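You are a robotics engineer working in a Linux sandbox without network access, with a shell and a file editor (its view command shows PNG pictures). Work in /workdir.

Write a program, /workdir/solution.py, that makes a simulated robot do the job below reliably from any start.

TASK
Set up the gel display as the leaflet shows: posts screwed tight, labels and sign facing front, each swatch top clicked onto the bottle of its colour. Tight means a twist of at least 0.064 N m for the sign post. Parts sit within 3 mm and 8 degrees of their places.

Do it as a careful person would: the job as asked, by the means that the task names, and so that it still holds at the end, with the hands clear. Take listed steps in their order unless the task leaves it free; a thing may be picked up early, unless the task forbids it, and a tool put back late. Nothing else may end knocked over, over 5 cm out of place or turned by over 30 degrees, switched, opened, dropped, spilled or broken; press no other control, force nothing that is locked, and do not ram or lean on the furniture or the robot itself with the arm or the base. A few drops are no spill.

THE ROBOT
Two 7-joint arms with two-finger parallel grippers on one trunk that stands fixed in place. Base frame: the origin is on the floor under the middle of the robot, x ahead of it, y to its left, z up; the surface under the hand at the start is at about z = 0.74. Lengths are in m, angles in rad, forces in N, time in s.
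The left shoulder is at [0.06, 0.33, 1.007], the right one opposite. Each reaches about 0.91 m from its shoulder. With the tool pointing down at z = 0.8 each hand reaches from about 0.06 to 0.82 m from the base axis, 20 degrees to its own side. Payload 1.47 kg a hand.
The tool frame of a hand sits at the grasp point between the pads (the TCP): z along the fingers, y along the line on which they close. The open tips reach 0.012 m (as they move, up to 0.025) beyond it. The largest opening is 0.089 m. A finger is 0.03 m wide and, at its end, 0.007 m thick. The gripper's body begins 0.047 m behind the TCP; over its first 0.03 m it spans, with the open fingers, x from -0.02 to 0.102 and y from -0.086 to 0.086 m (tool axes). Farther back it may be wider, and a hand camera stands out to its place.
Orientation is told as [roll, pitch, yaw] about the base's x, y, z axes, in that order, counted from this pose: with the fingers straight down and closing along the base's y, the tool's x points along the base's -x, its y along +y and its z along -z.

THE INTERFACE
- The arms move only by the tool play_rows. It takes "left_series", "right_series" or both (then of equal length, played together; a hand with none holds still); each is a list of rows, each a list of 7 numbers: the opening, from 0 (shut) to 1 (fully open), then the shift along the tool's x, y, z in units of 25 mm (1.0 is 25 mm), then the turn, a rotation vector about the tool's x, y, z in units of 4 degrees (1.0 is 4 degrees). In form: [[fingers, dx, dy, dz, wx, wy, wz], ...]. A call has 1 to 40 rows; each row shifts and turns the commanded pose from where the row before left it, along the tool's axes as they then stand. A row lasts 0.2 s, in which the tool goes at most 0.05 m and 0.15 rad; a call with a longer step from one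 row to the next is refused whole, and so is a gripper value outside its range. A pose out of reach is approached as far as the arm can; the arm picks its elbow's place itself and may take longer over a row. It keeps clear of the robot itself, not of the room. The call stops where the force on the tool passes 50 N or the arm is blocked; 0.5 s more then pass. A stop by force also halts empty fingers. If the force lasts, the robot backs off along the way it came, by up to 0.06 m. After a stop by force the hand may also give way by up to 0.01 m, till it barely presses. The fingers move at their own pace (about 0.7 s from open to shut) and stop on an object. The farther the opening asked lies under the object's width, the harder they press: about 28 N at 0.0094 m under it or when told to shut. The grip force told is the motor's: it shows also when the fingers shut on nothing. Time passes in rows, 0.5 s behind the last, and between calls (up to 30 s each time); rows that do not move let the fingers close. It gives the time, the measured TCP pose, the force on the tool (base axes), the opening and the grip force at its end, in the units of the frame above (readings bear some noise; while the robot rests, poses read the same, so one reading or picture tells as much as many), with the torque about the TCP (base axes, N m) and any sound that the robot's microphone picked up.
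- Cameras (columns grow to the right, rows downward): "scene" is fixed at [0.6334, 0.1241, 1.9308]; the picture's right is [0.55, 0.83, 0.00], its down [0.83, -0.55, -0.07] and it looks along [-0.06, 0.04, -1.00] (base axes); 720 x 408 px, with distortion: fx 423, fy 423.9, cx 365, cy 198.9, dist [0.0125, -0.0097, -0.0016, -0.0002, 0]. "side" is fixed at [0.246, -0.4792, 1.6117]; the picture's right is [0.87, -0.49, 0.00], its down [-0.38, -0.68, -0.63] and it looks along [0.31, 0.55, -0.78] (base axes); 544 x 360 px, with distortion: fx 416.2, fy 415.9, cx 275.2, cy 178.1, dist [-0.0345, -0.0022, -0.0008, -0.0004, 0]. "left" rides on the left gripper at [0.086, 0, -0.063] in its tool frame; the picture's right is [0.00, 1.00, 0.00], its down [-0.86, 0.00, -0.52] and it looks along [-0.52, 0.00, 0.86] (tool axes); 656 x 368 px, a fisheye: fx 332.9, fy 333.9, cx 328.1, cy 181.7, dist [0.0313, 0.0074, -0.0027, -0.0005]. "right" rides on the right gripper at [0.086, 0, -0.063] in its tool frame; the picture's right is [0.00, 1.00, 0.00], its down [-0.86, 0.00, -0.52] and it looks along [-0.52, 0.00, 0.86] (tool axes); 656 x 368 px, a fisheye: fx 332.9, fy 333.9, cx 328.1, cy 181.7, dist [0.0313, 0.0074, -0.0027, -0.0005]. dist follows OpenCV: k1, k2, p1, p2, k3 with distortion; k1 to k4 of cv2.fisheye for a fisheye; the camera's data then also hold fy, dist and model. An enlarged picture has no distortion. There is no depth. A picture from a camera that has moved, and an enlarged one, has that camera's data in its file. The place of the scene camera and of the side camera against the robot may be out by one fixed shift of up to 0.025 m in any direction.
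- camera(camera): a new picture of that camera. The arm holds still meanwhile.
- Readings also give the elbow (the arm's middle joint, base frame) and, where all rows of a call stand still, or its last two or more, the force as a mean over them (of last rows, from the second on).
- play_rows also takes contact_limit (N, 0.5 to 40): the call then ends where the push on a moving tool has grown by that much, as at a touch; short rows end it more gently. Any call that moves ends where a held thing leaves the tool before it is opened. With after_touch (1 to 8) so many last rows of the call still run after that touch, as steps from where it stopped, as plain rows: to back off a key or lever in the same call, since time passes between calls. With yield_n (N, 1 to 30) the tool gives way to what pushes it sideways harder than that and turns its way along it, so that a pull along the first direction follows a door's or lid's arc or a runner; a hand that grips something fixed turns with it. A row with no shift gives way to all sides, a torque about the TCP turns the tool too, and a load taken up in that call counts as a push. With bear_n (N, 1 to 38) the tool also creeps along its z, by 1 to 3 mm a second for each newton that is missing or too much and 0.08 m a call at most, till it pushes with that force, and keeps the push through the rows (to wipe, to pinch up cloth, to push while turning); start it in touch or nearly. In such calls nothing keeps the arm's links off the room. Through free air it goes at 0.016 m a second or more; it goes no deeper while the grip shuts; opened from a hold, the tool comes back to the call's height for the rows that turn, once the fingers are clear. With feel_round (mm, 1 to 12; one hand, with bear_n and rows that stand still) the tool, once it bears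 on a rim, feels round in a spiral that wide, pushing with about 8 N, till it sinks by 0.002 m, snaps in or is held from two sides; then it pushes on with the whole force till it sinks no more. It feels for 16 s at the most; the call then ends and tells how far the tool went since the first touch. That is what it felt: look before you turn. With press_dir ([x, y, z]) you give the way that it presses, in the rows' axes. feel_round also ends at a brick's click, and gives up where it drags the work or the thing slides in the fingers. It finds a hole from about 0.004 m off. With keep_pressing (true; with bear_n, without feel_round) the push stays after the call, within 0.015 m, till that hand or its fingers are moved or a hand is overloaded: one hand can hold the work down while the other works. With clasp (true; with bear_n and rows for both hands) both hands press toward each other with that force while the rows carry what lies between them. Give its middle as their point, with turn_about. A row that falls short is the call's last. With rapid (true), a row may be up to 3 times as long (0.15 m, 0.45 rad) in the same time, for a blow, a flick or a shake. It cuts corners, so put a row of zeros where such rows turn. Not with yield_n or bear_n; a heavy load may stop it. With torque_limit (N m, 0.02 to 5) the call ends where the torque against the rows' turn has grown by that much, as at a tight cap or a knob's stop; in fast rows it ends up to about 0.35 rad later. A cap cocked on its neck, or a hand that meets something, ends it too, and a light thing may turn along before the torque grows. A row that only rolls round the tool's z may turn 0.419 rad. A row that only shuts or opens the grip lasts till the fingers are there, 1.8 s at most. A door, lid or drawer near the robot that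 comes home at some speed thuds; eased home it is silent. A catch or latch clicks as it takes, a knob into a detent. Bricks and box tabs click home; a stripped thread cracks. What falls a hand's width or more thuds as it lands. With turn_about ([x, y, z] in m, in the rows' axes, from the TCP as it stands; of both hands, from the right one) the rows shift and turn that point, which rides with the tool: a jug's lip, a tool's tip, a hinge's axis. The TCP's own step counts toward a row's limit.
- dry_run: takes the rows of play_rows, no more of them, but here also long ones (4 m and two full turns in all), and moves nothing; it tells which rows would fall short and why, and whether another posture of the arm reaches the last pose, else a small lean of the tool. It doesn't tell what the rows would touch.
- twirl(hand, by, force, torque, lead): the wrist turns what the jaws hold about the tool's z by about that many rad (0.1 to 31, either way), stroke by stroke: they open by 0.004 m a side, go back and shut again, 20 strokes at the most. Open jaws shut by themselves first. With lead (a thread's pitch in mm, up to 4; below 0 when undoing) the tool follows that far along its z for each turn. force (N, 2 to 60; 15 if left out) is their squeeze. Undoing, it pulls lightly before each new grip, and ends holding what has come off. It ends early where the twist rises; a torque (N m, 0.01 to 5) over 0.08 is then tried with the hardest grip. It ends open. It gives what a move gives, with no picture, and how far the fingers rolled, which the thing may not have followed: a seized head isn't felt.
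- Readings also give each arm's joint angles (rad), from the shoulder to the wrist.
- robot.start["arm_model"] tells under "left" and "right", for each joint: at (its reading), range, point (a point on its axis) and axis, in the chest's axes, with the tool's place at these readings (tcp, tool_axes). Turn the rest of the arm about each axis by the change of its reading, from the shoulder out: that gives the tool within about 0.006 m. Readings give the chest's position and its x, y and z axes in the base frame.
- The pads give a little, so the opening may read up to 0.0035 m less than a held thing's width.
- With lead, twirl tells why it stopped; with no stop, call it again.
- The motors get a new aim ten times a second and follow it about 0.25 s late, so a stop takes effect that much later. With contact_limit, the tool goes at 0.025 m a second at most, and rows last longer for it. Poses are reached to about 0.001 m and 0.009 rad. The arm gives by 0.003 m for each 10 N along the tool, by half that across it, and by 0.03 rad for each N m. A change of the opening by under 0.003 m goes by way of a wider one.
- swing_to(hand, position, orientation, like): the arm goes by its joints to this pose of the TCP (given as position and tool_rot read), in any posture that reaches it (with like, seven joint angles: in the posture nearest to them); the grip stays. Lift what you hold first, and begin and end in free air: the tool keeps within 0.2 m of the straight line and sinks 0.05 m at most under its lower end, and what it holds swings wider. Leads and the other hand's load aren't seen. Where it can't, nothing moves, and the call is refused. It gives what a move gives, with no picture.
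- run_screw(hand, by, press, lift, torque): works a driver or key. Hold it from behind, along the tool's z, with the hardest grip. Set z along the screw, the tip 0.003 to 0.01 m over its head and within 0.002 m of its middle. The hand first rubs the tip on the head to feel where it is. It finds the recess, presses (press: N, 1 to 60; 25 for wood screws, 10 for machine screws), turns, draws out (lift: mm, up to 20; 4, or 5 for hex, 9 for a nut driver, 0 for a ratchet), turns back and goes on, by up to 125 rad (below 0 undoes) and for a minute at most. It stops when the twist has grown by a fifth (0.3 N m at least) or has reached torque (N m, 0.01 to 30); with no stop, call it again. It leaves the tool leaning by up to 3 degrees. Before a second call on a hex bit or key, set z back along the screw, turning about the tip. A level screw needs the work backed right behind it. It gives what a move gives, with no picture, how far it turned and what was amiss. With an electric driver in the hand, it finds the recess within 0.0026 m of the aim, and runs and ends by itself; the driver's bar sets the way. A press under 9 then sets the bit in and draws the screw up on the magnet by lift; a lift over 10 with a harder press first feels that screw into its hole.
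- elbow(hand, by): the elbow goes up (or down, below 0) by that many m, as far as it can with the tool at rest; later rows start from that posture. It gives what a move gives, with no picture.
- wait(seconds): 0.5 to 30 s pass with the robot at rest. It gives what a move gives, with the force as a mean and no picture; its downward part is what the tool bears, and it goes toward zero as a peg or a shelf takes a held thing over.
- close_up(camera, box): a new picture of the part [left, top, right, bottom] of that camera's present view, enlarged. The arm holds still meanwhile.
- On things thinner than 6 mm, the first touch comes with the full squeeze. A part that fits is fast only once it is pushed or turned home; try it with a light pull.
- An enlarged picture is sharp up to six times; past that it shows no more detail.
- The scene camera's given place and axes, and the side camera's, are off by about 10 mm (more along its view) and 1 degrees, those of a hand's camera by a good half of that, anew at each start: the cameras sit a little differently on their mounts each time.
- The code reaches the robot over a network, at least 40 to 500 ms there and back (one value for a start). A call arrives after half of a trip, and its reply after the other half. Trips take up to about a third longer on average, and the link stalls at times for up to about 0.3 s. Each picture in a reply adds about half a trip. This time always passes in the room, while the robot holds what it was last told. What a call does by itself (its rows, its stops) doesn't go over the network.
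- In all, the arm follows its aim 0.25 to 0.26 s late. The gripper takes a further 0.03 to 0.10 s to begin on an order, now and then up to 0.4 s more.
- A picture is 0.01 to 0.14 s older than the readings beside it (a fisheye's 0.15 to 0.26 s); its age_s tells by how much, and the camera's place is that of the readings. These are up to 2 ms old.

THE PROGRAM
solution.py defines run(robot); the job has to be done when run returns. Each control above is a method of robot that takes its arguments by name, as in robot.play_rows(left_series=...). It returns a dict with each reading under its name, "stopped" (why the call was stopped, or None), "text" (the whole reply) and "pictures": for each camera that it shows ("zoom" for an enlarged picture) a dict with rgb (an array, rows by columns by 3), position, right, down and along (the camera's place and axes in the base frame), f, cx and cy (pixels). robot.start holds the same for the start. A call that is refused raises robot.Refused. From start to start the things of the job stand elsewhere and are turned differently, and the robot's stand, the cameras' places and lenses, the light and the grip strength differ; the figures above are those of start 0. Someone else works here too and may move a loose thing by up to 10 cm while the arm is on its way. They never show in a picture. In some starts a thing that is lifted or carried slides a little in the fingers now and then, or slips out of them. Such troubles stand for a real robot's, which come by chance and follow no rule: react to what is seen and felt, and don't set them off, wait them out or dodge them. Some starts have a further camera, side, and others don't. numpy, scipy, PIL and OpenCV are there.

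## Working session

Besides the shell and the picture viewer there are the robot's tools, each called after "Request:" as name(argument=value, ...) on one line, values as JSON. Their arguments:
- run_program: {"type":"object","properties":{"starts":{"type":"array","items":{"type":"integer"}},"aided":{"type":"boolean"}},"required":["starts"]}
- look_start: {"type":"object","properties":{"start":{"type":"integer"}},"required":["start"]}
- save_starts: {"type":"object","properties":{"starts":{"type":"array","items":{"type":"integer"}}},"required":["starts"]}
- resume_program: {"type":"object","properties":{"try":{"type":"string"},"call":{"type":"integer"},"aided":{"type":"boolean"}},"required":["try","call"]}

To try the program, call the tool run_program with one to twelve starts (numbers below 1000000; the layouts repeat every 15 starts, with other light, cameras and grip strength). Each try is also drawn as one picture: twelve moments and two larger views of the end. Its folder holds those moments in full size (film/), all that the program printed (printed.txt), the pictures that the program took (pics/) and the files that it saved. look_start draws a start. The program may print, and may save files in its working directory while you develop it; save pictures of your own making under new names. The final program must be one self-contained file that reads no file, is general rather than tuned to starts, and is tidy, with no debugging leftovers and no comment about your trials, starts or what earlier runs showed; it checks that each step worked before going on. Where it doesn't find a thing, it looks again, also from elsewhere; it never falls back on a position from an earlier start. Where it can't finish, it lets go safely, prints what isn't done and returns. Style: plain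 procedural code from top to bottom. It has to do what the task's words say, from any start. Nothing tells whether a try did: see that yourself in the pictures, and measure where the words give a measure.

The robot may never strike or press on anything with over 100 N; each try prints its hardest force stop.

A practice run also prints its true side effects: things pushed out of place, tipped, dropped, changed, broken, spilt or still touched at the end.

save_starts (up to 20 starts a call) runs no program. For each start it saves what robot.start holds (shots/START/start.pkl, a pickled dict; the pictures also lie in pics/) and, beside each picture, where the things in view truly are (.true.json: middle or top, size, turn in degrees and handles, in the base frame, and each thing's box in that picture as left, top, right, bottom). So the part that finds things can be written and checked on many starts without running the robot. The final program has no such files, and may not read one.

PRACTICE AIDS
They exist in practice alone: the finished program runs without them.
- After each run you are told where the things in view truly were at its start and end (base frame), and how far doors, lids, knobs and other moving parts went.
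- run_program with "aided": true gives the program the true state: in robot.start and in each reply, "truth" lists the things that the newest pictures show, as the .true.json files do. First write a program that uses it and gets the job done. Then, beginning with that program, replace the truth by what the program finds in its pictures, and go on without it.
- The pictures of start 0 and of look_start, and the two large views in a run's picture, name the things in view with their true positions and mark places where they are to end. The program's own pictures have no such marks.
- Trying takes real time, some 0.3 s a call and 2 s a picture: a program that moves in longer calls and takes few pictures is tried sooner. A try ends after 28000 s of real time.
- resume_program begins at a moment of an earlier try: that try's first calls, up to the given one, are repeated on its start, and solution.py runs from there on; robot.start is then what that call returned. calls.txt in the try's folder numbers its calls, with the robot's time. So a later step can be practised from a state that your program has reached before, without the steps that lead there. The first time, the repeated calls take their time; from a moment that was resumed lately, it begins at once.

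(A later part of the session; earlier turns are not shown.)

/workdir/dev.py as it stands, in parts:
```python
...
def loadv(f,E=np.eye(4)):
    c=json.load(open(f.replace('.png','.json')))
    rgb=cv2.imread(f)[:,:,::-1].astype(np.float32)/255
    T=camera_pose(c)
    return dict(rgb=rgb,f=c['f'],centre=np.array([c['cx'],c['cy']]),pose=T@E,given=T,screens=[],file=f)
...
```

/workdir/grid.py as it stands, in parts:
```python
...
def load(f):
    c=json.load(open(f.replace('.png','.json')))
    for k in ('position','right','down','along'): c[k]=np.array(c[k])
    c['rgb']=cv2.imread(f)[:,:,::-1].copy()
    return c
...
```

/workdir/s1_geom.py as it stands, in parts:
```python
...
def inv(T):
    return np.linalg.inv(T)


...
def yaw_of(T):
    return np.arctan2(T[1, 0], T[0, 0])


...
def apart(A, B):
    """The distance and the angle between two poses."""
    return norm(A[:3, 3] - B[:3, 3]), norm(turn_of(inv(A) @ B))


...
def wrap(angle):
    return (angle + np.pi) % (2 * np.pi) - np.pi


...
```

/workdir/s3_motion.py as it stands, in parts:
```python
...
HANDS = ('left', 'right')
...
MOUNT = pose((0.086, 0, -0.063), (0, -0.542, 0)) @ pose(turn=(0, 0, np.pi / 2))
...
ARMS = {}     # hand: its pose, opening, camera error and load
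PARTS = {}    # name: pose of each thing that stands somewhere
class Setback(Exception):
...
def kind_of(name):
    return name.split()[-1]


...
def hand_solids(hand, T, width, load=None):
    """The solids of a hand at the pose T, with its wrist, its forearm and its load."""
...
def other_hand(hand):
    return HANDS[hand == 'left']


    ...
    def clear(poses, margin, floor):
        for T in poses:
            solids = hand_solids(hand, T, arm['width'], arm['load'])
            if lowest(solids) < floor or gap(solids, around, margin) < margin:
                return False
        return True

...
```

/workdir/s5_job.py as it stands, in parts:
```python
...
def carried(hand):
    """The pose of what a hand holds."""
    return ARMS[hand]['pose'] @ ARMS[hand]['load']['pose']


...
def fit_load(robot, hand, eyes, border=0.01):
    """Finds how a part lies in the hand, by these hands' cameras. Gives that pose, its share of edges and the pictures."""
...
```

```bash
cd /workdir && sed -n 331,640p s5_job.py; cat dbg.py; cat dev.py
```

```text
        raise Setback(f'no grip was found to move the {name} aside')
    hand, way, place, _ = found
    pick_up(robot, hand, name, way)
    set_down(robot, hand, place)


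def make_room(robot, name):
    """Moves away the loose bottle or top that stands nearest to a part."""
    loose = [other for other in PARTS if kind_of(other) in ('bottle', 'top') and other not in (name, *FITTED)]
    gaps = {other: gap(solids_of(other), solids_of(name), 0.1) for other in loose}
    if not gaps or min(gaps.values()) >= 0.1:
        raise Setback(f'no grip was found for the {name}')
    move_aside(robot, min(gaps, key=gaps.get), placed([rod(None, 70, -50, 100)], pose(PARTS[name][:3, 3])))


# ---------------------------------------------------------------- bringing the plinth within reach

PLINTH_GYRATION = 0.085


def flat_points(points):
    points = np.asarray(points)
    return points[..., 0] + 1j * points[..., 1]


def strain(middle, way):
    """By how much a plinth lies out of the upright reach of either hand, or too near; places are complex numbers."""
    ends = middle[..., None] + way[..., None] * flat_points([*STUDS, (-93, FRONT_Y), (93, FRONT_Y)]) * MM
    corners = middle[..., None] + way[..., None] * flat_points(oblong(140, 76, 0))
    far = np.max([abs(ends - flat_points(SHOULDER[hand])).max(-1) for hand in HANDS], 0)
    return np.maximum(far - 0.665, 0.285 - corners.real.min(-1))


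def plan_pull():
    """A peg and a path along which to pull it, with the plinth's poses on the way and the small parts in it."""
    P = PARTS['plinth']
    options = list(itertools.product(flat_points(PEGS) * MM, np.arange(0.33, 0.62, 0.015), np.arange(-0.15, 0.16, 0.015),
                                     (-0.6, -0.3, 0, 0.3, 0.6)))
    peg, x, y, bend = np.array(options).T
    way = np.full(len(peg), np.exp(1j * yaw_of(P)))
    start = flat_points(P[:3, 3]) + way * peg
    k = np.linspace(0, 1, 25)[:, None]
    path = start + (x + 1j * y - start) * (k + 1j * bend * k * (1 - k))
    ways = [way]
    for step in np.diff(path, axis=0):
        ways.append(ways[-1] * np.exp(1j * (np.conj(ways[-1] * peg) * step).imag / (PLINTH_GYRATION ** 2 + abs(peg) ** 2)))
    ways = np.array(ways)
    middles = path - ways * peg
    cost = abs(np.diff(path, axis=0)).sum(0) + 20 * np.maximum(0, strain(middles[-1], ways[-1]) + 0.015)
    in_way = {}
    for name in PARTS.keys() - {'plinth'}:
        corners = flat_points(box_of(name)[::2][[0, 1, 3, 2, 0]])
        small = kind_of(name) in ('bottle', 'top')
        outline = corners[:4].mean(keepdims=True) if small else np.linspace(corners[:-1], corners[1:], 9).ravel()
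        local = (outline[:, None, None] - middles) / ways
        clear = np.hypot(np.maximum(abs(local.real) - 0.14, 0), np.maximum(abs(local.imag) - 0.076, 0)).min(0)
        touches = (clear < np.minimum(clear[0] - 3 * MM, 0.04 if small else 0.02)).any(0)
        if small:
            in_way[name] = touches | (clear[-1] < 0.03)
        cost = cost + (0.15 * in_way[name] if small else 10 * touches)
    best = cost.argmin()
    poses = [standing(m.real, m.imag, np.angle(w)) for m, w in zip(middles[:, best], ways[:, best])]
    return (peg[best].real, peg[best].imag, 0), poses, sorted(name for name in in_way if in_way[name][best])


def pull(robot, peg, poses):
    """Pinches a peg and draws the plinth along."""
    points = [apply(T, peg) for T in poses]
    hand = nearer_hand(robot, points[0])
    arm, around, options = ARMS[hand], obstacles(hand, 'plinth'), []
    for spin, tilt in itertools.product(np.arange(24) * np.pi / 12, (0, 0.2, -0.2)):
        way = grip(0.0095, 0.02, 0.0245, spin, tilt, at=peg[:2])
        tools = [shifted(poses[0] @ way['pose'], point - points[0]) for point in points[::4]]
        if all(reachable(hand, T) and reachable(hand, T @ pose((0, 0, -0.05))) for T in tools):
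            clear = min(gap(hand_solids(hand, T, way['opening']), around) for T in tools)
            creep = abs(unit(points[-1] - points[0]) @ tools[0][:3, 0])
            options.append((abs(tilt) + 0.1 * abs(roll_of(hand, tools[3])) + 0.3 * creep - 30 * clear, clear, way))
    if not options or min(options, key=lambda option: option[0])[1] < 5 * MM:
        raise Setback('no grip was found for the plinth')
    way = min(options, key=lambda option: option[0])[2]
    close_on(robot, hand, 'plinth', way)
    try:
        if abs(arm['width'] - way['width']) > 5 * MM:
            raise Setback('the peg was missed')
        tools = [shifted(arm['pose'], point - points[0]) for point in points]
        move(robot, hand, [row for A, B in zip(tools, tools[1:]) for row in rows_between(A, B, 0.008)])
        relocate('plinth', poses[-1])
    finally:
        open_to(robot, hand, way['opening'])
        line(robot, hand, arm['pose'] @ pose((0, 0, -0.05)))


def bring_plinth(robot):
    """Step 1: stands the plinth where both hands reach all of it."""
    for _ in range(4):
        P = PARTS['plinth']
        if strain(flat_points(P[:3, 3]), np.exp(1j * yaw_of(P))) < (0.01 if FITTED else 0):
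            return
        peg, poses, in_way = plan_pull()
        for name in in_way:
            move_aside(robot, name, [body for T in poses[::2] for body in placed(SHAPES['plinth']['solids'][:1], T)])
        pull(robot, peg, poses)
        survey(robot)
    raise Setback('the plinth is not within reach')


# ---------------------------------------------------------------- the job

DEPTH = {'post': 0.010, 'riser': 0.012, 'bottle': 0.008, 'top': 0.010, 'sign': 0.009}


def call_watcher(robot, hand):
    """Brings the other hand's camera to see the load from the side. Gives the hands that see it."""
    watcher, tool = other_hand(hand), ARMS[hand]['pose']
    side = tool[:2, 1] * np.sign(tool[:2, 1] @ (SHOULDER[watcher] - tool[:3, 3])[:2])
    box = box_of(ARMS[hand]['load']['name'], carried(hand))
    travel(robot, watcher, viewpoint(watcher, box, 0.28, 1.0, np.arctan2(side[1], side[0])))
    return [hand, watcher]


def seat(robot, hand, name, spin):
    """Takes the load to its place and works it home. Spin is the turn about its axis that it may keep."""
    kind, base, arm = kind_of(name), base_of(name), ARMS[hand]
    eyes = [hand]
    for tries in range(3):
        travel(robot, hand, tool_for(hand, shifted(goal_of(name) @ spin, (DEPTH[kind] + SLIDE[kind] + 2 * MM) * UP)))
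        if len(eyes) == 1 and (tries or kind in ('post', 'sign')):
            eyes = call_watcher(robot, hand)
        views = measure_load(robot, hand, eyes, 0.035)
        screens = surroundings(base) + placed(SHAPES[kind]['solids'], carried(hand))
        T, share = refine(kind_of(base), views, PARTS[base], 1.5 * MM, 0.005, 3 * MM, screens)
        if share < SURE[kind_of(base)]:
            raise Setback(f'the {base} has moved')
        relocate(base, T)
        replies = [lower(robot, hand, goal_of(name) @ spin)]
        check_hold(hand)
        for options in ({}, {'feel_round': 3}):
            if off_goal(name, carried(hand))[1] > 2.5 * MM:
                replies.append(press(robot, hand, 8, **options))
        replies.append(press(robot, hand, 10))
        clicked = any(reply.get('heard') for reply in replies)
        if kind == 'top' and not clicked:
            clicked = press(robot, hand, 18).get('heard')
        press(robot, hand, 1)
        if kind == 'top' and clicked:
            return
        held, share, _ = fit_load(robot, hand, eyes[-1:])
        aside, high, _ = off_goal(name, arm['pose'] @ held if share > SURE[kind] else carried(hand))
        if aside < 4.5 * MM and high < 4 * MM:
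            return
        if not raise_load(robot, hand, DEPTH[kind] + 0.012 - high):
            press(robot, hand, 10)
            press(robot, hand, 1)
            return
    raise Setback(f'the {name} would not go home')


def fetch(robot, name):
    """Brings a loose part to its place and lets it go there. Gives the hand that did it."""
    for _ in range(6):
        if name not in PARTS:
            raise Setback(f'the {name} was not seen')
        hand = nearer_hand(robot, PARTS[name][:3, 3])
        inspect(robot, hand, name)
        found = choose(robot, hand, name, goals_of(name))
        if not found:
            make_room(robot, name)
            continue
        hand, way, place, final = found
        pick_up(robot, hand, name, way)
        if final:
            seat(robot, hand, name, inv(goal_of(name)) @ place)
            let_go(robot, hand)
            rest(robot, other_hand(hand))
            return hand
        set_down(robot, hand, place)
    raise Setback(f'the {name} could not be brought to its place')


def adjust(robot, name):
    """Turns a part that stands at its place to the front, and presses it home. Gives the hand that did it."""
    pair = [part for part in (f'{colour_of(name)} top', f'{colour_of(name)} bottle') if at_place(part)]
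    name = pair[0] if pair else name
    hand, way = grip_in_place(robot, name)
    take_hold(robot, hand, name, way)
    check_hold(hand)
    if pair:    # a clicked top and its bottle turn as one
        turn = np.mean([wrap(yaw_of(PARTS['plinth']) - yaw_of(PARTS.get(part, carried(hand)))) for part in pair])
        line(robot, hand, tool_for(hand, swivelled(carried(hand), turn)))
        PARTS.update({part: swivelled(PARTS[part], turn) for part in pair[1:]})
    press(robot, hand, 12)
    press(robot, hand, 1)
    let_go(robot, hand)
    return hand


def install(robot, name):
    """Fits a part, and checks by sight that it sits well."""
    kind = kind_of(name)
    hand = adjust(robot, name) if at_place(name) else fetch(robot, name)
    for again, turn in ((True, 0.06 if kind == 'bottle' else 0.12), (True, 0.12), (False, 0.12)):
        view = look(robot, hand, near(box_of(name), ARMS[hand]['pose'][:3, 3], 0.13))
        if not see_at_place(robot, hand, name, [view], SURE[kind]):
            break
        if sits_well(name, turn):
            FITTED.append(name)
            return
        if not again or kind not in ('bottle', 'top'):
            break
        hand = adjust(robot, name)
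    raise Setback(f'the {name} does not sit well in its place')


def tighten(robot, name):
    """Screws a post that stands on its stud tight."""
    hand, way = grip_in_place(robot, name)
    close_on(robot, hand, name, way)
    tight = any('rose to the torque' in note(robot.twirl(hand=hand, by=25, force=20, torque=0.1, lead=1.0))['text']
                for _ in range(3))
    open_to(robot, hand, way['opening'])
    line(robot, hand, shifted(ARMS[hand]['pose'], 0.06 * UP), 0.008)
    if not tight:
        raise Setback(f'the {name} did not get tight')
    TIGHT.append(name)
    PARTS[name] = goal_of(name)
    sight_plinth(robot, hand)


def free_hand(robot, hand):
    """Puts what a hand still holds on the table."""
    arm = ARMS[hand]
    note(robot.wait(seconds=0.5))
    if not arm['load'] or arm['width'] < 5 * MM:
        arm['load'] = None
        return open_to(robot, hand, max(arm['width'], 0.04))
    rest(robot, other_hand(hand))
    name = arm['load']['name']
    if not raise_load(robot, hand, 0.015) and arm['width'] > 5 * MM:
        press(robot, hand, 2)
        return let_go(robot, hand)
    for posture in (np.eye(4), shifted(resting(kind_of(name), carried(hand)), 6 * MM * UP)):
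        found = way_station(hand, name, [arm['load']['way']], posture)
        if found:
            return set_down(robot, hand, found[1], 0.04)
    raise Setback(f'no place was found to put down the {name}')


def open_steps():
    return [name for name in STEPS if name not in FITTED or name in POSTS and name not in TIGHT]


def work(robot):
    """Does the steps that are still open, in the leaflet's order."""
    if 'riser' not in FITTED:
        bring_plinth(robot)
    for name in open_steps():
        if name not in FITTED:
            install(robot, name)
        if name in POSTS:
            tighten(robot, name)
    audit(robot)
    if open_steps():
        raise Setback('the last look shows that not all sits well')


def attempt(step, *arguments):
    """Runs a step, and tells whether it went through. No trouble may keep the robot from letting go safely."""
    try:
        step(*arguments)
        return True
    except Exception as trouble:
        print('Setback:', str(trouble)[:90])
        return False


def carry_on(robot):
    for hand in HANDS:
        free_hand(robot, hand)
    (survey if SCENE['tied'] else get_bearings)(robot)
    work(robot)


def run(robot):
    for hand in HANDS:
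        ARMS[hand] = {'opening': 1.0, 'drift': np.eye(4), 'error': np.eye(4), 'grey': np.ones(3), 'load': None}
    note(robot.start)
    for hand in HANDS:
        attempt(swing, robot, hand, rest_pose(hand))
    setbacks = []
    while setbacks.count(len(open_steps())) < 5 and not attempt(carry_on, robot):
        setbacks.append(len(open_steps()))
    for step, hand in itertools.product((free_hand, rest), HANDS):
        attempt(step, robot, hand)
    print('Not done: ' + ', '.join(open_steps()) if open_steps() else 'The display is set up.')


# ======== development hooks (not part of the final program)
import pickle as _pk, time as _time, sys as _sys, traceback as _tb
np.set_printoptions(precision=4, suppress=True, linewidth=200)
LOG = []; TRUTH = {}; _F = open('debug.txt', 'w'); _N = [0, 0.0, 0]
def say(*a): print(f'{_N[0]:4d} {_N[1]:6.1f}', *a, file=_F, flush=True)
def _truth(reply):
    seen = {}
    for t in reply.get('truth') or []:
        k = seen[t['name']] = seen.get(t['name'], -1) + 1
        TRUTH[t['name'] + (str(k) if t['name'] == 'sign post' else '')] = t
def _chain(depth=2):
    fr = _sys._getframe(depth); chain = []
    while fr and fr.f_code.co_name != 'run' and len(chain) < 9:
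        if not fr.f_code.co_name.startswith(('<', '_')): chain.append(fr.f_code.co_name)
        fr = fr.f_back
    return chain
def _p(T): return f'({T[0,3]*1000:.1f} {T[1,3]*1000:.1f} {T[2,3]*1000:.1f} y{np.degrees(yaw_of(T)):.1f} l{np.degrees(lean_of(T)):.1f})'
CMD = {}
def _read(r, h):
    T = pose(r[h + '_position']); T[:3, :3] = Rotation.from_euler('xyz', r[h + '_tool_rot']).as_matrix() @ DOWN; return T
def _track(name, kw, r):
    if name in ('close_up', 'camera', 'wait'): return
    for h in HANDS:
        if name == 'play_rows' and h + '_series' in kw and h in CMD and not r['stopped'] and 'bear_n' not in kw:
            for row in kw[h + '_series']: CMD[h] = CMD[h] @ pose(np.array(row[1:4]) * .025, np.array(row[4:]) * np.radians(4))
            c = _chain()
            if 'close_on' in c and 'open_to' not in c: D = inv(CMD[h]) @ _read(r, h); CMD['e'] = CMD.get('e', [])[-1:] + [(D[:3, 3] * 1000).round(1)]
        elif h + '_series' in kw or kw.get('hand') == h: CMD[h] = _read(r, h)
class _Spy:
    def __init__(self, robot): self._r = robot; self.start = robot.start; self.Refused = robot.Refused; _truth(robot.start)
    def __getattr__(self, name):
        f = getattr(self._r, name)
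        def call(**kw):
            _N[0] += 1
            r = f(**kw); _truth(r); _track(name, kw, r); _N[1] = r.get('t', _N[1])
            if name == 'close_up':
                _N[2] += 1
                LOG.append(dict(n=_N[0], camera=kw['camera'], chain=_chain(), truth=dict(TRUTH), fits=[], fitted=list(FITTED),
                                arms={h: dict(a, load=a['load'] and dict(a['load'])) for h, a in ARMS.items()}, parts=dict(PARTS), scene=SCENE['error']))
            elif r.get('stopped') or r.get('heard') or name in ('twirl', 'elbow', 'swing_to') or any(k in kw for k in ('bear_n', 'contact_limit')):
                h = kw.get('hand') or ('left' if 'left_series' in kw else 'right')
                say(' ', name, '<'.join(_chain()[:3]), {k: v for k, v in kw.items() if 'series' not in k and k not in ('position', 'orientation', 'like', 'press_dir', 'hand')},
                    'z', r[h + '_position'][2], 'F', r[h + '_contact_force'], 'w', r[h + '_width'], *(f'{k}={str(v)[:90]}' for k, v in r.items() if v and (k in ('stopped', 'heard', 'fingers rolled') or 'since' in k)),
                    *([np.array(r[h + '_joint angles']).round(1)] if name in ('elbow', 'swing_to') else []))
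            return r
        return call
def _wrap(name, before=None, after=None):
    f = globals()[name]
    def g(*a, **k):
        if before: before(*a, **k)
        r = f(*a, **k)
        if after: after(r, *a, **k)
        return r
    g.__code__ = g.__code__.replace(co_name='_w'); globals()[name] = g
def _true(name):
    k = kind_of(name); P = PARTS.get(name)
    c = [t for n, t in TRUTH.items() if k in n.rstrip('01').split()[-1:] and (k not in ('bottle', 'top') or n.split()[0] == name.split()[0])]
    if not c or P is None: return ''
    t = min(c, key=lambda t: norm(np.array(t['centre'][:2]) - P[:2, 3]))
    return f"true ({t['centre'][0]*1000:.0f} {t['centre'][1]*1000:.0f} {t['foot_top_z'][0]*1000:.0f} y{t['yaw']:.0f} l{t['tilt']:.0f})"
def _refined(r, kind, views, T, *a, **k):
    c = _chain(3)
    if c[0] in ('search', 'nail_side'): return
    if 'audit' in c and c[0] != 'audit' and r[1] > .85 and apart(r[0], T)[0] < .002 and apart(r[0], T)[1] < .07: LOG[-1]['fits'].append((kind, r[0])); return
    LOG[-1]['fits'].append((kind, r[0])); say('  refine', c[0], kind, f'pic{_N[2]} share {r[1]:.2f} d', ((r[0] - T)[:3, 3] * 1000).round(1), f'{np.degrees(apart(r[0], T)[1]):.1f}')
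_wrap('refine', after=_refined)
_wrap('align', after=lambda r, *a: _chain(3)[0] not in ('refine', 'fit_load') and say('  align', _chain(3)[0], f'pic{_N[2]} share {r[1]:.2f} p', (r[0] * 1000).round(1)))
_wrap('inspect', after=lambda r, robot, hand, name: say(' inspected', name, _p(PARTS[name]), _true(name)))
_wrap('calibrate', after=lambda r, robot, hand: say('calibrated', hand, _p(PARTS['plinth']), _true('plinth')))
_wrap('close_on', before=lambda robot, hand, name, way: say(' close_on', hand, name, f"cost {np.degrees(way['cost']):.0f} roll {roll_of(hand, PARTS[name] @ way['pose']):.2f}"),
      after=lambda r, robot, hand, name, way: say('  width', ARMS[hand]['width'], 'err', ((ARMS[hand]['pose'] - PARTS[name] @ way['pose'])[:3, 3] * 1000).round(1), 'lag', *CMD.get('e', [])))
def _loaded(r, robot, hand, eyes, *a):
    ld = ARMS[hand]['load']; C = ARMS[hand]['pose'] @ r[0]; n = ld['name']
    for l in LOG[-len(eyes):]: l['fits'].append((kind_of(n), C))
    try: o = off_goal(n, C); o = f'off {o[0]*1000:.1f} {o[1]*1000:.1f} {np.degrees(o[2]):.1f}' if o[0] < .05 else ''
    except KeyError: o = ''
    t = [t for m, t in TRUTH.items() if kind_of(n) in m and (kind_of(n) not in ('bottle', 'top') or m.split()[0] == n.split()[0])]
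    mid = apply(C, box_of(n, np.eye(4)).mean(0))
    if t: t = min(t, key=lambda t: norm(t['centre'] - mid)); o += f" true-fit {((t['centre'] - mid) @ ARMS[hand]['pose'][:3, :3] * 1000).round(1)}"
    say(f'  load pic{_N[2]} share {r[1]:.2f} d', ((r[0] - ld['pose'])[:3, 3] * 1000).round(1), f"{np.degrees(apart(r[0], ld['pose'])[1]):.1f}", o)
_wrap('fit_load', after=_loaded)
_wrap('install', before=lambda robot, name: say('INSTALL', name), after=lambda r, robot, name: say(' done', name, _p(PARTS[name]), _true(name)))
_wrap('move_aside', before=lambda robot, name, *a: say('ASIDE', name))
_wrap('set_down', before=lambda robot, hand, T, *a: say(' set_down', _p(T)))
_wrap('pull', before=lambda robot, peg, poses: say('PULL', _p(poses[0]), _p(poses[-1])))
_wrap('find_all', after=lambda r, view, names: say('found', 'missing', [n for n in names if n not in PARTS], 'plinth' in PARTS and _p(PARTS['plinth'])))
_wrap('adjust', before=lambda robot, name: say('ADJUST', name))
_wrap('make_room', before=lambda robot, name: say('ROOM', name))
_wrap('audit', after=lambda r, robot: say('AUDIT there', len(r), 'fitted', len(FITTED)))
_attempt = attempt
def attempt(step, *a):
    def traced(*a):
        try: step(*a)
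        except Exception as e:
            if not isinstance(e, _Setback): say('ERROR', _tb.format_exc())
            raise
    return _attempt(traced, *a)
_Setback = Setback
class Setback(_Setback):
    def __init__(self, text):
        super().__init__(text)
        if _chain()[0] != 'plan': say('SETBACK', text, '<'.join(_chain()))
_run = run
def run(robot):
    t0 = _time.process_time()
    try: _run(_Spy(robot))
    except Exception as e:
        say(_tb.format_exc()); print('ERROR', repr(e))
    finally:
        _pk.dump(LOG, open('log.pkl', 'wb')); say('cpu', round(_time.process_time() - t0))
import json,glob,pickle,time,sys,os
for _f in ('s1_geom.py','s2_vision.py'): exec(open('/workdir/'+_f).read())
np.set_printoptions(precision=3, suppress=True, linewidth=170)
def loadv(f,E=np.eye(4)):
    c=json.load(open(f.replace('.png','.json')))
    rgb=cv2.imread(f)[:,:,::-1].astype(np.float32)/255
    T=camera_pose(c)
    return dict(rgb=rgb,f=c['f'],centre=np.array([c['cx'],c['cy']]),pose=T@E,given=T,screens=[],file=f)
def overlay(view,items,scale=1,gamma=0.7,screens=()):
    im=(255*np.clip(view['rgb'],0,1)**gamma).astype(np.uint8)
    im=cv2.resize(im,None,fx=scale,fy=scale,interpolation=cv2.INTER_CUBIC)
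    for kind,T in items:
        Tc=inv(view['pose'])@T
        pts,n,c=edges(SHAPES[kind] if isinstance(kind,str) else kind,view,Tc,list(screens)+view['screens'])
        for u,v in (pixels(view,apply(Tc,pts))+0.5)*scale-0.5:
            cv2.circle(im,(int(round(u*16)),int(round(v*16))),12,(0,255,0),-1,cv2.LINE_AA,4)
    return im
def save(ims,cols=3,out='/workdir/pics/m.png',scale=1):
    ims=[i if i.dtype==np.uint8 else (255*np.clip(i,0,1)).astype(np.uint8) for i in ims]
    if scale!=1: ims=[cv2.resize(i,None,fx=scale,fy=scale,interpolation=cv2.INTER_AREA) for i in ims]
    h=max(i.shape[0] for i in ims);w=max(i.shape[1] for i in ims);cols=min(cols,len(ims))
    W=np.zeros((h*-(-len(ims)//cols),w*cols,3),np.uint8)
    for j,i in enumerate(ims): W[j//cols*h:j//cols*h+i.shape[0],j%cols*w:j%cols*w+i.shape[1]]=i
    cv2.imwrite(out,W[...,::-1])
for _f in ('s3_motion.py','s4_find.py','s5_job.py'): exec(open('/workdir/'+_f).read())
def loadrun(d):
    L=pickle.load(open(d+'/log.pkl','rb'));fs=sorted(glob.glob(d+'/pics/*zoom.png'),key=lambda f:int(os.path.basename(f).split('_')[0]))
    assert len(L)==len(fs),(len(L),len(fs))
    V=[]
    for l,f in zip(L,fs):
        v=loadv(f);v.update(l)
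        if l['camera'] in HANDS:
            a=l['arms'][l['camera']];v['tool']=v['given']@inv(MOUNT);v['pose']=v['given']@a['error']
            v['screens']=hand_solids(l['camera'],v['tool'],a['width'])[2:];v['grey']=a.get('grey')
        V.append(v)
    return V
def tpose(t): return standing(t['centre'][0], t['centre'][1], np.radians(t['yaw']), t['foot_top_z'][0])
def devcal(V,hand,T0,screens=()):
    W=[v for v in V if v['camera']==hand and v['tag']=='display plinth']
    def place(p,v): return inv(v['given']@pose(p[:3],p[3:6]))@T0@standing(p[6],p[7],p[8],0)
    p,s=align(SHAPES['plinth'],W,place,[.006,.006,.012]+[.012]*3+[.02,.02,.1],0.02,screens)
    E=pose(p[:3],p[3:6])
    for v in V:
        if v['camera']==hand: v['pose']=v['given']@E
    return p,s,T0@standing(p[6],p[7],p[8],0),W
def calibrated(r):
    V=loadrun(r);T0=tpose(V[0]['truth']['display plinth']);P={}
    for h in HANDS: P[h]=devcal(V,h,T0)[2]
    return V,P
def element_fit(el,items,spread,reach=0.002,others=()):
    """items: (view, pose); fits shift(3, mm) and growth of half size (3, mm) of one solid or mark"""
    pts=el.get('corners',el.get('outline'));mid=(pts.max(0)+pts.min(0))/2;half=np.maximum(np.ptp(pts,axis=0)/2,1e-3)
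    shape={'solids':[el] if 'corners' in el else [],'marks':[] if 'corners' in el else [el]}
    W=[dict(v,T=T,screens=v['screens']+placed(list(others) if 'corners' in el else [],T)) for v,T in items]
    def place(p,v):
        A=np.diag(np.r_[1+p[3:]/half,1]);return inv(v['pose'])@v['T']@pose(mid+p[:3])@A@pose(-mid)
    p,s=align(shape,W,place,np.array(spread)*MM+1e-7,reach)
    return np.round((mid+p[:3])*1000,2),np.round((half+p[3:])*1000,2),round(s,2)
def shot(i,zoom=1.9):
    c=pickle.load(open(f'/workdir/shots/{i}/start.pkl','rb'))['pictures']['scene']
    H,W=c['rgb'].shape[:2];f=c['f']*zoom;ce=np.array([c['cx'],c['cy']])*zoom
    u,v=np.meshgrid(np.arange(int(W*zoom)),np.arange(int(H*zoom)))
    uv=raw_pixels(c,np.c_[((u-ce[0])/f).ravel(),((v-ce[1])/f).ravel(),np.ones(u.size)]).reshape(*u.shape,2).astype('f4')
    rgb=cv2.remap(c['rgb'],uv,None,cv2.INTER_CUBIC).astype('f4')/255
    th=json.load(open(f'/workdir/shots/{i}/pics/000_scene.true.json'))['things']
    return dict(rgb=rgb,f=f,centre=ce,pose=camera_pose(c),given=camera_pose(c),screens=[],things=th,zoom=zoom)

def pics(d,ks,scale=.5,cols=4,all=False):
    L=pickle.load(open(d+'/log.pkl','rb'));fs=sorted(glob.glob(d+'/pics/*zoom.png'),key=lambda f:int(os.path.basename(f).split('_')[0]));ims=[]
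    for k in ks:
        l=L[k-1];v=loadv(fs[k-1])
        if l['camera'] in HANDS:
            a=l['arms'][l['camera']];v['pose']=v['given']@a['error'];v['screens']=hand_solids(l['camera'],v['given']@inv(MOUNT),a['width'])[2:]
        else: v['pose']=l['scene']@v['given']
        im=overlay(v,[(kind_of(n),T) for n,T in l['parts'].items()] if all else l['fits']);cv2.putText(im,f"{k} {l['chain'][1:3]}",(5,25),0,.7,(255,255,0),2);ims.append(im)
    save(ims,cols,scale=scale)

def scene_of(d,k):
    """scene view whose last tile is picture k, with PARTS as they then were"""
    L=pickle.load(open(d+'/log.pkl','rb'));fs=sorted(glob.glob(d+'/pics/*zoom.png'),key=lambda f:int(os.path.basename(f).split('_')[0]))
    tiles=[loadv(f) for f in fs[k-4:k]];view=chart(tiles,TABLE_MIDDLE,0.72,1.3*MM)[0]
    view.update(given=view['pose'],pose=L[k-1]['scene']@view['pose']);view['grey']=table_grey(view)
    PARTS.clear();PARTS.update(L[k-1]['parts']);FITTED[:]=L[k-1]['fitted'];ARMS.update(L[k-1]['arms']);view['truth']=L[k-1]['truth'];return view

def crop(d,k,box=None,size=400,all=False):
    d='/workdir/runs/'+d
    L=pickle.load(open(d+'/log.pkl','rb'));fs=sorted(glob.glob(d+'/pics/*zoom.png'),key=lambda f:int(os.path.basename(f).split('_')[0]))
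    l=L[k-1];v=loadv(fs[k-1]);a=l['arms'][l['camera']];v['pose']=v['given']@a['error'];v['screens']=hand_solids(l['camera'],v['given']@inv(MOUNT),a['width'])[2:]
    im=overlay(v,[(kind_of(n),T) for n,T in l['parts'].items()] if all else l['fits'],scale=1)
    if box: im=im[box[1]:box[3],box[0]:box[2]]
    im=cv2.resize(im,(size,size),interpolation=cv2.INTER_AREA if not box else cv2.INTER_CUBIC);cv2.putText(im,f"{d.split('start')[-1]}: {k}",(5,20),0,.6,(255,255,0),2);return im
def truths(d,name,ks):
    L=pickle.load(open('/workdir/runs/'+d+'/log.pkl','rb'))
    for k in ks: t=L[k-1]['truth'].get(name,{});print(d,k,L[k-1]['camera'],t.get('centre'),t.get('yaw'),t.get('tilt'))
```

```bash
cd /workdir && cat t31.py; echo ------; cat t29.py; echo -----; cat dv.sh; echo ----; cat mock.py
```

```text
from dev import *
from multiprocessing import Pool
def one(d):
    L=pickle.load(open(d+'/log.pkl','rb'));fs=sorted(glob.glob(d+'/pics/*zoom.png'),key=lambda f:int(os.path.basename(f).split('_')[0]));out=[]
    for k,(l,f) in enumerate(zip(L,fs)):
        if 'measure_load' not in l['chain'] or 'seat' not in l['chain']: continue
        a=l['arms'][l['camera']];ld=a['load']
        if not ld or kind_of(ld['name']) not in('top','bottle'): continue
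        kind=kind_of(ld['name']);tn=ld['name'].replace(' top',' swatch top').replace(' bottle',' gel bottle')
        if tn not in l['truth']: continue
        v=loadv(f);tool=v['given']@inv(MOUNT);v['pose']=v['given']@a['error'];v['screens']=hand_solids(l['camera'],tool,a['width'])[2:]
        PARTS.clear();PARTS.update(l['parts'])
        pads,down=pose((0,0,.015)),unit(-UP@tool[:3,:3]*(1,0,1))
        def held(p):
            shift=p[0]*down+(0,p[1],0)
            return pads@pose(shift,(p[2],p[3],0))@inv(pads)@ld['pose']@spun(p[4])
        p,share=align(SHAPES[kind],[v],lambda p,view:inv(view['pose'])@tool@held(p),(3*MM,.3*MM,.004,.03,.08),6*MM,surroundings())
        t=np.radians(l['truth'][tn]['yaw']);e0=wrap(yaw_of(tool@ld['pose'])-t);e1=wrap(yaw_of(tool@held(p))-t)
        eye=apply(inv(tool@ld['pose']),v['pose'][:3,3])
        out.append((kind,np.degrees(e0),np.degrees(e1),share,np.degrees(np.arctan2(eye[0],-eye[1])),d[-11:],k+1))
    return out
with Pool(2) as p: R=sum(p.map(one,sorted(glob.glob('runs/02[124]_start*'))),[])
pickle.dump(R,open('t31.pkl','wb'))
for kind in('top','bottle'):
    A=np.array([r[1:5] for r in R if r[0]==kind]);print(kind,len(A),'before rms/max',A[:,0].std().round(2),abs(A[:,0]).max().round(1),'after',A[:,1].std().round(2),abs(A[:,1]).max().round(1))
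for r in sorted([r for r in R if r[0]=='top'],key=lambda r:abs(r[4])): print(f'{r[4]:.0f}:{r[1]:.1f}>{r[2]:.1f}',end='  ')
print()
for r in R:
    if r[0]=='bottle' and abs(r[2])>1.7: print(r)
------
from dev import *
S={k:[] for k in SMALL};N={k:[] for k in SMALL}
for d in sorted(glob.glob('runs/022_start*')+glob.glob('runs/021_start*'))[int(sys.argv[1])::2]:
    if d.endswith('start9'): continue
    L=pickle.load(open(d+'/log.pkl','rb'));fs=sorted(glob.glob(d+'/pics/*zoom.png'),key=lambda f:int(os.path.basename(f).split('_')[0]))
    v=scene_of(d,4); v['pose']=L[15]['scene']@v['given']; ref=L[15]['parts']; PARTS.clear(); PARTS['plinth']=ref['plinth']
    for n in THINGS:
        if n=='plinth': continue
        T=search([v],n)
        if T is None or apart(T,ref[n])[0]>.004: print(d,n,T is not None and apart(T,ref[n]))
        PARTS[n]=ref[n]
        if kind_of(n) in SMALL: S[kind_of(n)].append(outline_at([v],n,middle_of(kind_of(n),ref[n]),.025)[2])
    prev=None
    for k,l in enumerate(L):
        if 'inspect' in l['chain'] and l['fits'] and l['fits'][0][0] in SMALL and not ('inspect' in L[k-1]['chain']):
            kind,T=l['fits'][-1]; n=min((m for m in l['parts'] if kind_of(m)==kind),key=lambda m:apart(l['parts'][m],T)[0])
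            if k+1<len(L) and L[k+1]['camera']=='scene': continue
            a=l['arms'][l['camera']];w=loadv(fs[k]);w['pose']=w['given']@a['error'];w['screens']=hand_solids(w['given']@inv(MOUNT),a['width'])[2:];w['grey']=a['grey']
            PARTS.clear();PARTS.update(l['parts']);p=middle_of(kind,PARTS[n])
            up=outline_at([w],n,p,.025);ly=outline_at([w],n,p,.025,True)
            N[kind].append((up[2],ly[1]/up[1],apart(up[0],T)[0]*1e3))
for k in SMALL:
    print('scene',k,np.sort(S[k])[:5],np.median(S[k]));n=np.array(N[k]);print('near',k,len(n),np.sort(n[:,0])[:5],'ratio',np.sort(n[:,1])[-5:],'d',np.sort(n[:,2])[-3:])
-----
#!/bin/bash
# terse view of debug.txt: dv.sh RUN FROM TO
sed -n "/$2/,/${3:-NEVER}/p" /workdir/runs/$1/debug.txt | sed -E "s/play_rows play<//; s/stopped=stopped in row ([0-9]+) \((left|right) hand\): /stop\1 /; s/the force on the tool changed.*/touch/; s/it sank and bears again.*since the/sank/; s/\{'contact_limit': ([0-9.]+)\}/cl\1/; s/<install//; s/ +/ /g" | cut -c1-170
----
"""Kinematic stand-in for the robot with perfect vision, to try the planners offline."""
import pickle,json,sys,time,numpy as np,traceback
from scipy.spatial.transform import Rotation as R
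import solution as S
L=pickle.load(open('/workdir/layouts.pkl','rb'))
class Robot:
    class Refused(Exception): pass
    def __init__(s,i):
        s.start=pickle.load(open(f'/workdir/shots/{i}/start.pkl','rb'));s.T={};s.w={};s.rows=0;s.calls=0;s.want=0
        for h in S.HANDS:
            s.T[h]=S.pose(s.start[h+'_position']);s.T[h][:3,:3]=S.DOWN;s.w[h]=0.0885
    def reply(s):
        s.calls+=1;r={'stopped':None,'text':'rose to the torque','t':s.rows*.2,'heard':'snap'}
        for h in S.HANDS:
            r[h+'_position']=s.T[h][:3,3].copy();r[h+'_tool_rot']=R.from_matrix(s.T[h][:3,:3]@S.DOWN).as_euler('xyz');r[h+'_width']=s.w[h];r[h+'_joint angles']=S.posture_for(h,s.T[h])
        return r
    def play_rows(s,**k):
        for h in S.HANDS:
            for row in k.get(h+'_series',[]):
                d=np.array(row[1:4])*.025;w=np.array(row[4:])*np.radians(4)
                assert np.linalg.norm(d)<.05 and np.linalg.norm(w)<.15,row
                s.T[h]=s.T[h]@S.pose(d,w);s.w[h]=row[0]*.0885 or s.want;s.rows+=1
            if h+'_series' in k and k.get('contact_limit',9)<4: s.T[h]=S.shifted(s.T[h],.004*S.UP)
        return s.reply()
    def swing_to(s,hand,position,orientation,like):
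        s.T[hand]=S.pose(position);s.T[hand][:3,:3]=R.from_euler('xyz',orientation).as_matrix()@S.DOWN;return s.reply()
    def wait(s,**k): return s.reply()
    def elbow(s,**k): return s.reply()
    def twirl(s,**k): return s.reply()
    def close_up(s,camera,box):
        C=s.T[camera]@S.MOUNT if camera in s.T else np.eye(4);s.calls+=1
        return {'pictures':{'zoom':dict(rgb=np.zeros((9,9,3),np.uint8),f=500,cx=4,cy=4,position=C[:3,3],right=C[:3,0],down=C[:3,1],along=C[:3,2])}}
S.refine=lambda kind,views,T,*a:(T,1.0)
S.first_sight=lambda view,name:S.PARTS[name]
S.lying_side=lambda kind,views,T,s:T
S.match=lambda views,kind,colour,poses,*a:(poses[0],1,1.0)
S.align=lambda shape,views,place,spread,*a:(np.zeros(len(spread)),1.0)
S.label_side=lambda views,T,s:T
S.nail_side=lambda views,T,s:T
S.table_grey=lambda v:np.ones(3)
S.fit_load=lambda robot,hand,eyes,b=0:(S.ARMS[hand]['load']['pose'],1.0,[S.look(robot,e,S.box_of('plinth')) for e in eyes])
S.survey=lambda robot:[[S.rest(robot,h) for h in S.HANDS],S.audit(robot)]
_see=S.see_at_place
S.see_at_place=lambda robot,hand,name,views,least:(S.at_place(name) and _see(robot,hand,name,views,least)) or (S.look_at(robot, hand, name, 0.22, 0.7) if 0 else False)
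def attempt(step,*a):
    try: step(*a);return True
    except Exception as x: OUT.append('FAIL '+repr(x)+' @'+'>'.join(f.name for f in traceback.extract_tb(x.__traceback__)[2:]));return step is S.carry_on
S.attempt=attempt
S.print=lambda *a:None
_close=S.close_on
OUT=[]
def close_on(robot,hand,name,way):
    robot.want=way['width'];w=name.split()
    OUT.append(f"{w[0][:3]}{w[-1][0].upper()}{hand[0] if (hand=='left')!=(w[-1] in('bottle','riser')) else ''}"+(f"{np.degrees(way['cost']):.0f}" if way['cost'] else ''))
    _close(robot,hand,name,way)
S.close_on=close_on
EXTRA={}
def one(i):
    tag=i;i,_,ex=i.partition(':');i=int(i)
    if L[i] is None: return f'{i} none'
    S.PARTS.clear();S.FITTED.clear();S.TIGHT.clear();OUT.clear();r=Robot(i);t0=time.time();rng=np.random.default_rng(i)
    def bearings(robot):
        S.PARTS.update(L[i])
        for n in S.THINGS:
            if n not in S.PARTS and 'top' in n: S.PARTS[n]=S.standing(.5+.05*S.THINGS.index(n)%4,-.4)
            if n in S.PARTS and 'top' in n: S.PARTS[n]=S.standing(*S.PARTS[n][:2,3],rng.uniform(-3,3))
        exec(ex,vars(S))
        for h in S.HANDS: S.calibrate(robot,h)
    S.get_bearings=bearings
    try: S.run(r);e=''
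    except S.Setback as x: e='FAIL '+str(x)+' @'+'>'.join(f.name for f in traceback.extract_tb(x.__traceback__)[2:])
    P=S.PARTS['plinth']
    return f"{i} P({P[0,3]:.2f},{P[1,3]:.2f},{np.degrees(S.yaw_of(P)):.0f}) {' '.join(OUT)} t={r.rows*.2:.0f} calls={r.calls} cpu={time.time()-t0:.0f} {e}"
if __name__=='__main__':
    from multiprocessing import Pool
    with Pool(2) as p:
        for o in p.imap(one,sys.argv[1:]): print(o,flush=True)
```

```bash
cd /workdir && cat > t34.py <<'EOF'
# offline fit_load on logged pictures
from dev import *
from multiprocessing import Pool
def views_of(d):
    L=pickle.load(open(d+'/log.pkl','rb'));fs=sorted(glob.glob(d+'/pics/*zoom.png'),key=lambda f:int(os.path.basename(f).split('_')[0]));return L,fs
def mk(l,f):
    v=loadv(f);h=l['camera'];a=l['arms'][h];tool=v['given']@inv(MOUNT);v['pose']=v['given']@a['error'];o=l['arms'][other_hand(h)]
    v['screens']=hand_solids(h,tool,a['width'])[2:]+hand_solids(other_hand(h),o['pose'],o['width']);v['tool']=tool;v['grey']=a['grey'];return v
def one(d):
    global look
    L,fs=views_of(d);out=[]
    for k,(l,f) in enumerate(zip(L,fs)):
        if 'fit_load' not in l['chain']: continue
        hand=[h for h in HANDS if l['arms'][h]['load']]
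        if not hand: continue
        hand=hand[0]
        if k+1<len(L) and L[k+1]['n']==l['n']+1 and 'fit_load' in L[k+1]['chain'] and l['camera']==hand and L[k+1]['camera']!=hand: continue
        ks=[k-1,k] if l['camera']!=hand and L[k-1]['n']==l['n']-1 and L[k-1]['camera']==hand else [k]
        V={L[j]['camera']:mk(L[j],fs[j]) for j in ks}
        ARMS.update({h:dict(a) for h,a in l['arms'].items()})
        for h,v in V.items(): ARMS[h]['pose']=v['tool']
        PARTS.clear();PARTS.update(l['parts'])
        look=lambda robot,eye,*a:V[eye]
        ld=ARMS[hand]['load'];kind=kind_of(ld['name']);t0=time.time()
        held,share,_=fit_load(None,hand,list(V));C=ARMS[hand]['pose']@held
        tn=ld['name'].replace(' top',' swatch top').replace(' bottle',' gel bottle');e0=e1=np.nan
        if tn in l['truth'] and kind in('top','bottle'):
            t=np.radians(l['truth'][tn]['yaw']);e0=np.degrees(wrap(yaw_of(carried(hand))-t));e1=np.degrees(wrap(yaw_of(C)-t))
        sh,tu=apart(held,ld['pose'])
        out.append((d[-3:],k+1,ld['name'],l['chain'][2:4],round(share,2),round(sh*1e3,1),round(np.degrees(tu),1),round(e0,1),round(e1,1),round(time.time()-t0,1)))
    return out
if __name__=='__main__':
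    with Pool(2) as p: R=sum(p.map(one,sorted(glob.glob(sys.argv[1]))),[])
    pickle.dump(R,open('t34.pkl','wb'))
    print(len(R))
    for r in R:
        if r[4]<.8 or r[5]>2.2 or r[6]>3.5 or abs(r[7])>3.5 or abs(r[8])>3.5: print(*r)
    for kind in ('bottle','top'):
        A=np.array([r[7:9] for r in R if kind_of(r[2])==kind and r[7]==r[7]]);print(kind,len(A),np.sqrt((A**2).mean(0)),abs(A).max(0))
EOF
export OMP_NUM_THREADS=1; time python3 t34.py 'runs/026_start*'
```

```text
multiprocessing.pool.RemoteTraceback: 
"""
Traceback (most recent call last):
  File "/workdir/t34.py", line 25, in one
    held,share,_=fit_load(None,hand,list(V));C=ARMS[hand]['pose']@held
                 ~~~~~~~~^^^^^^^^^^^^^^^^^^^
  File "<string>", line 251, in fit_load
  File "<string>", line 266, in look
AttributeError: 'NoneType' object has no attribute 'start'
"""

The above exception was the direct cause of the following exception:

Traceback (most recent call last):
  File "/workdir/t34.py", line 33, in <module>
    with Pool(2) as p: R=sum(p.map(one,sorted(glob.glob(sys.argv[1]))),[])
                             ~~~~~^^^^^^^^^^^^^^^^^^^^^^^^^^^^^^^^^^^^
AttributeError: 'NoneType' object has no attribute 'start'

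real	0m1.538s
user	0m1.171s
sys	0m0.308s
```

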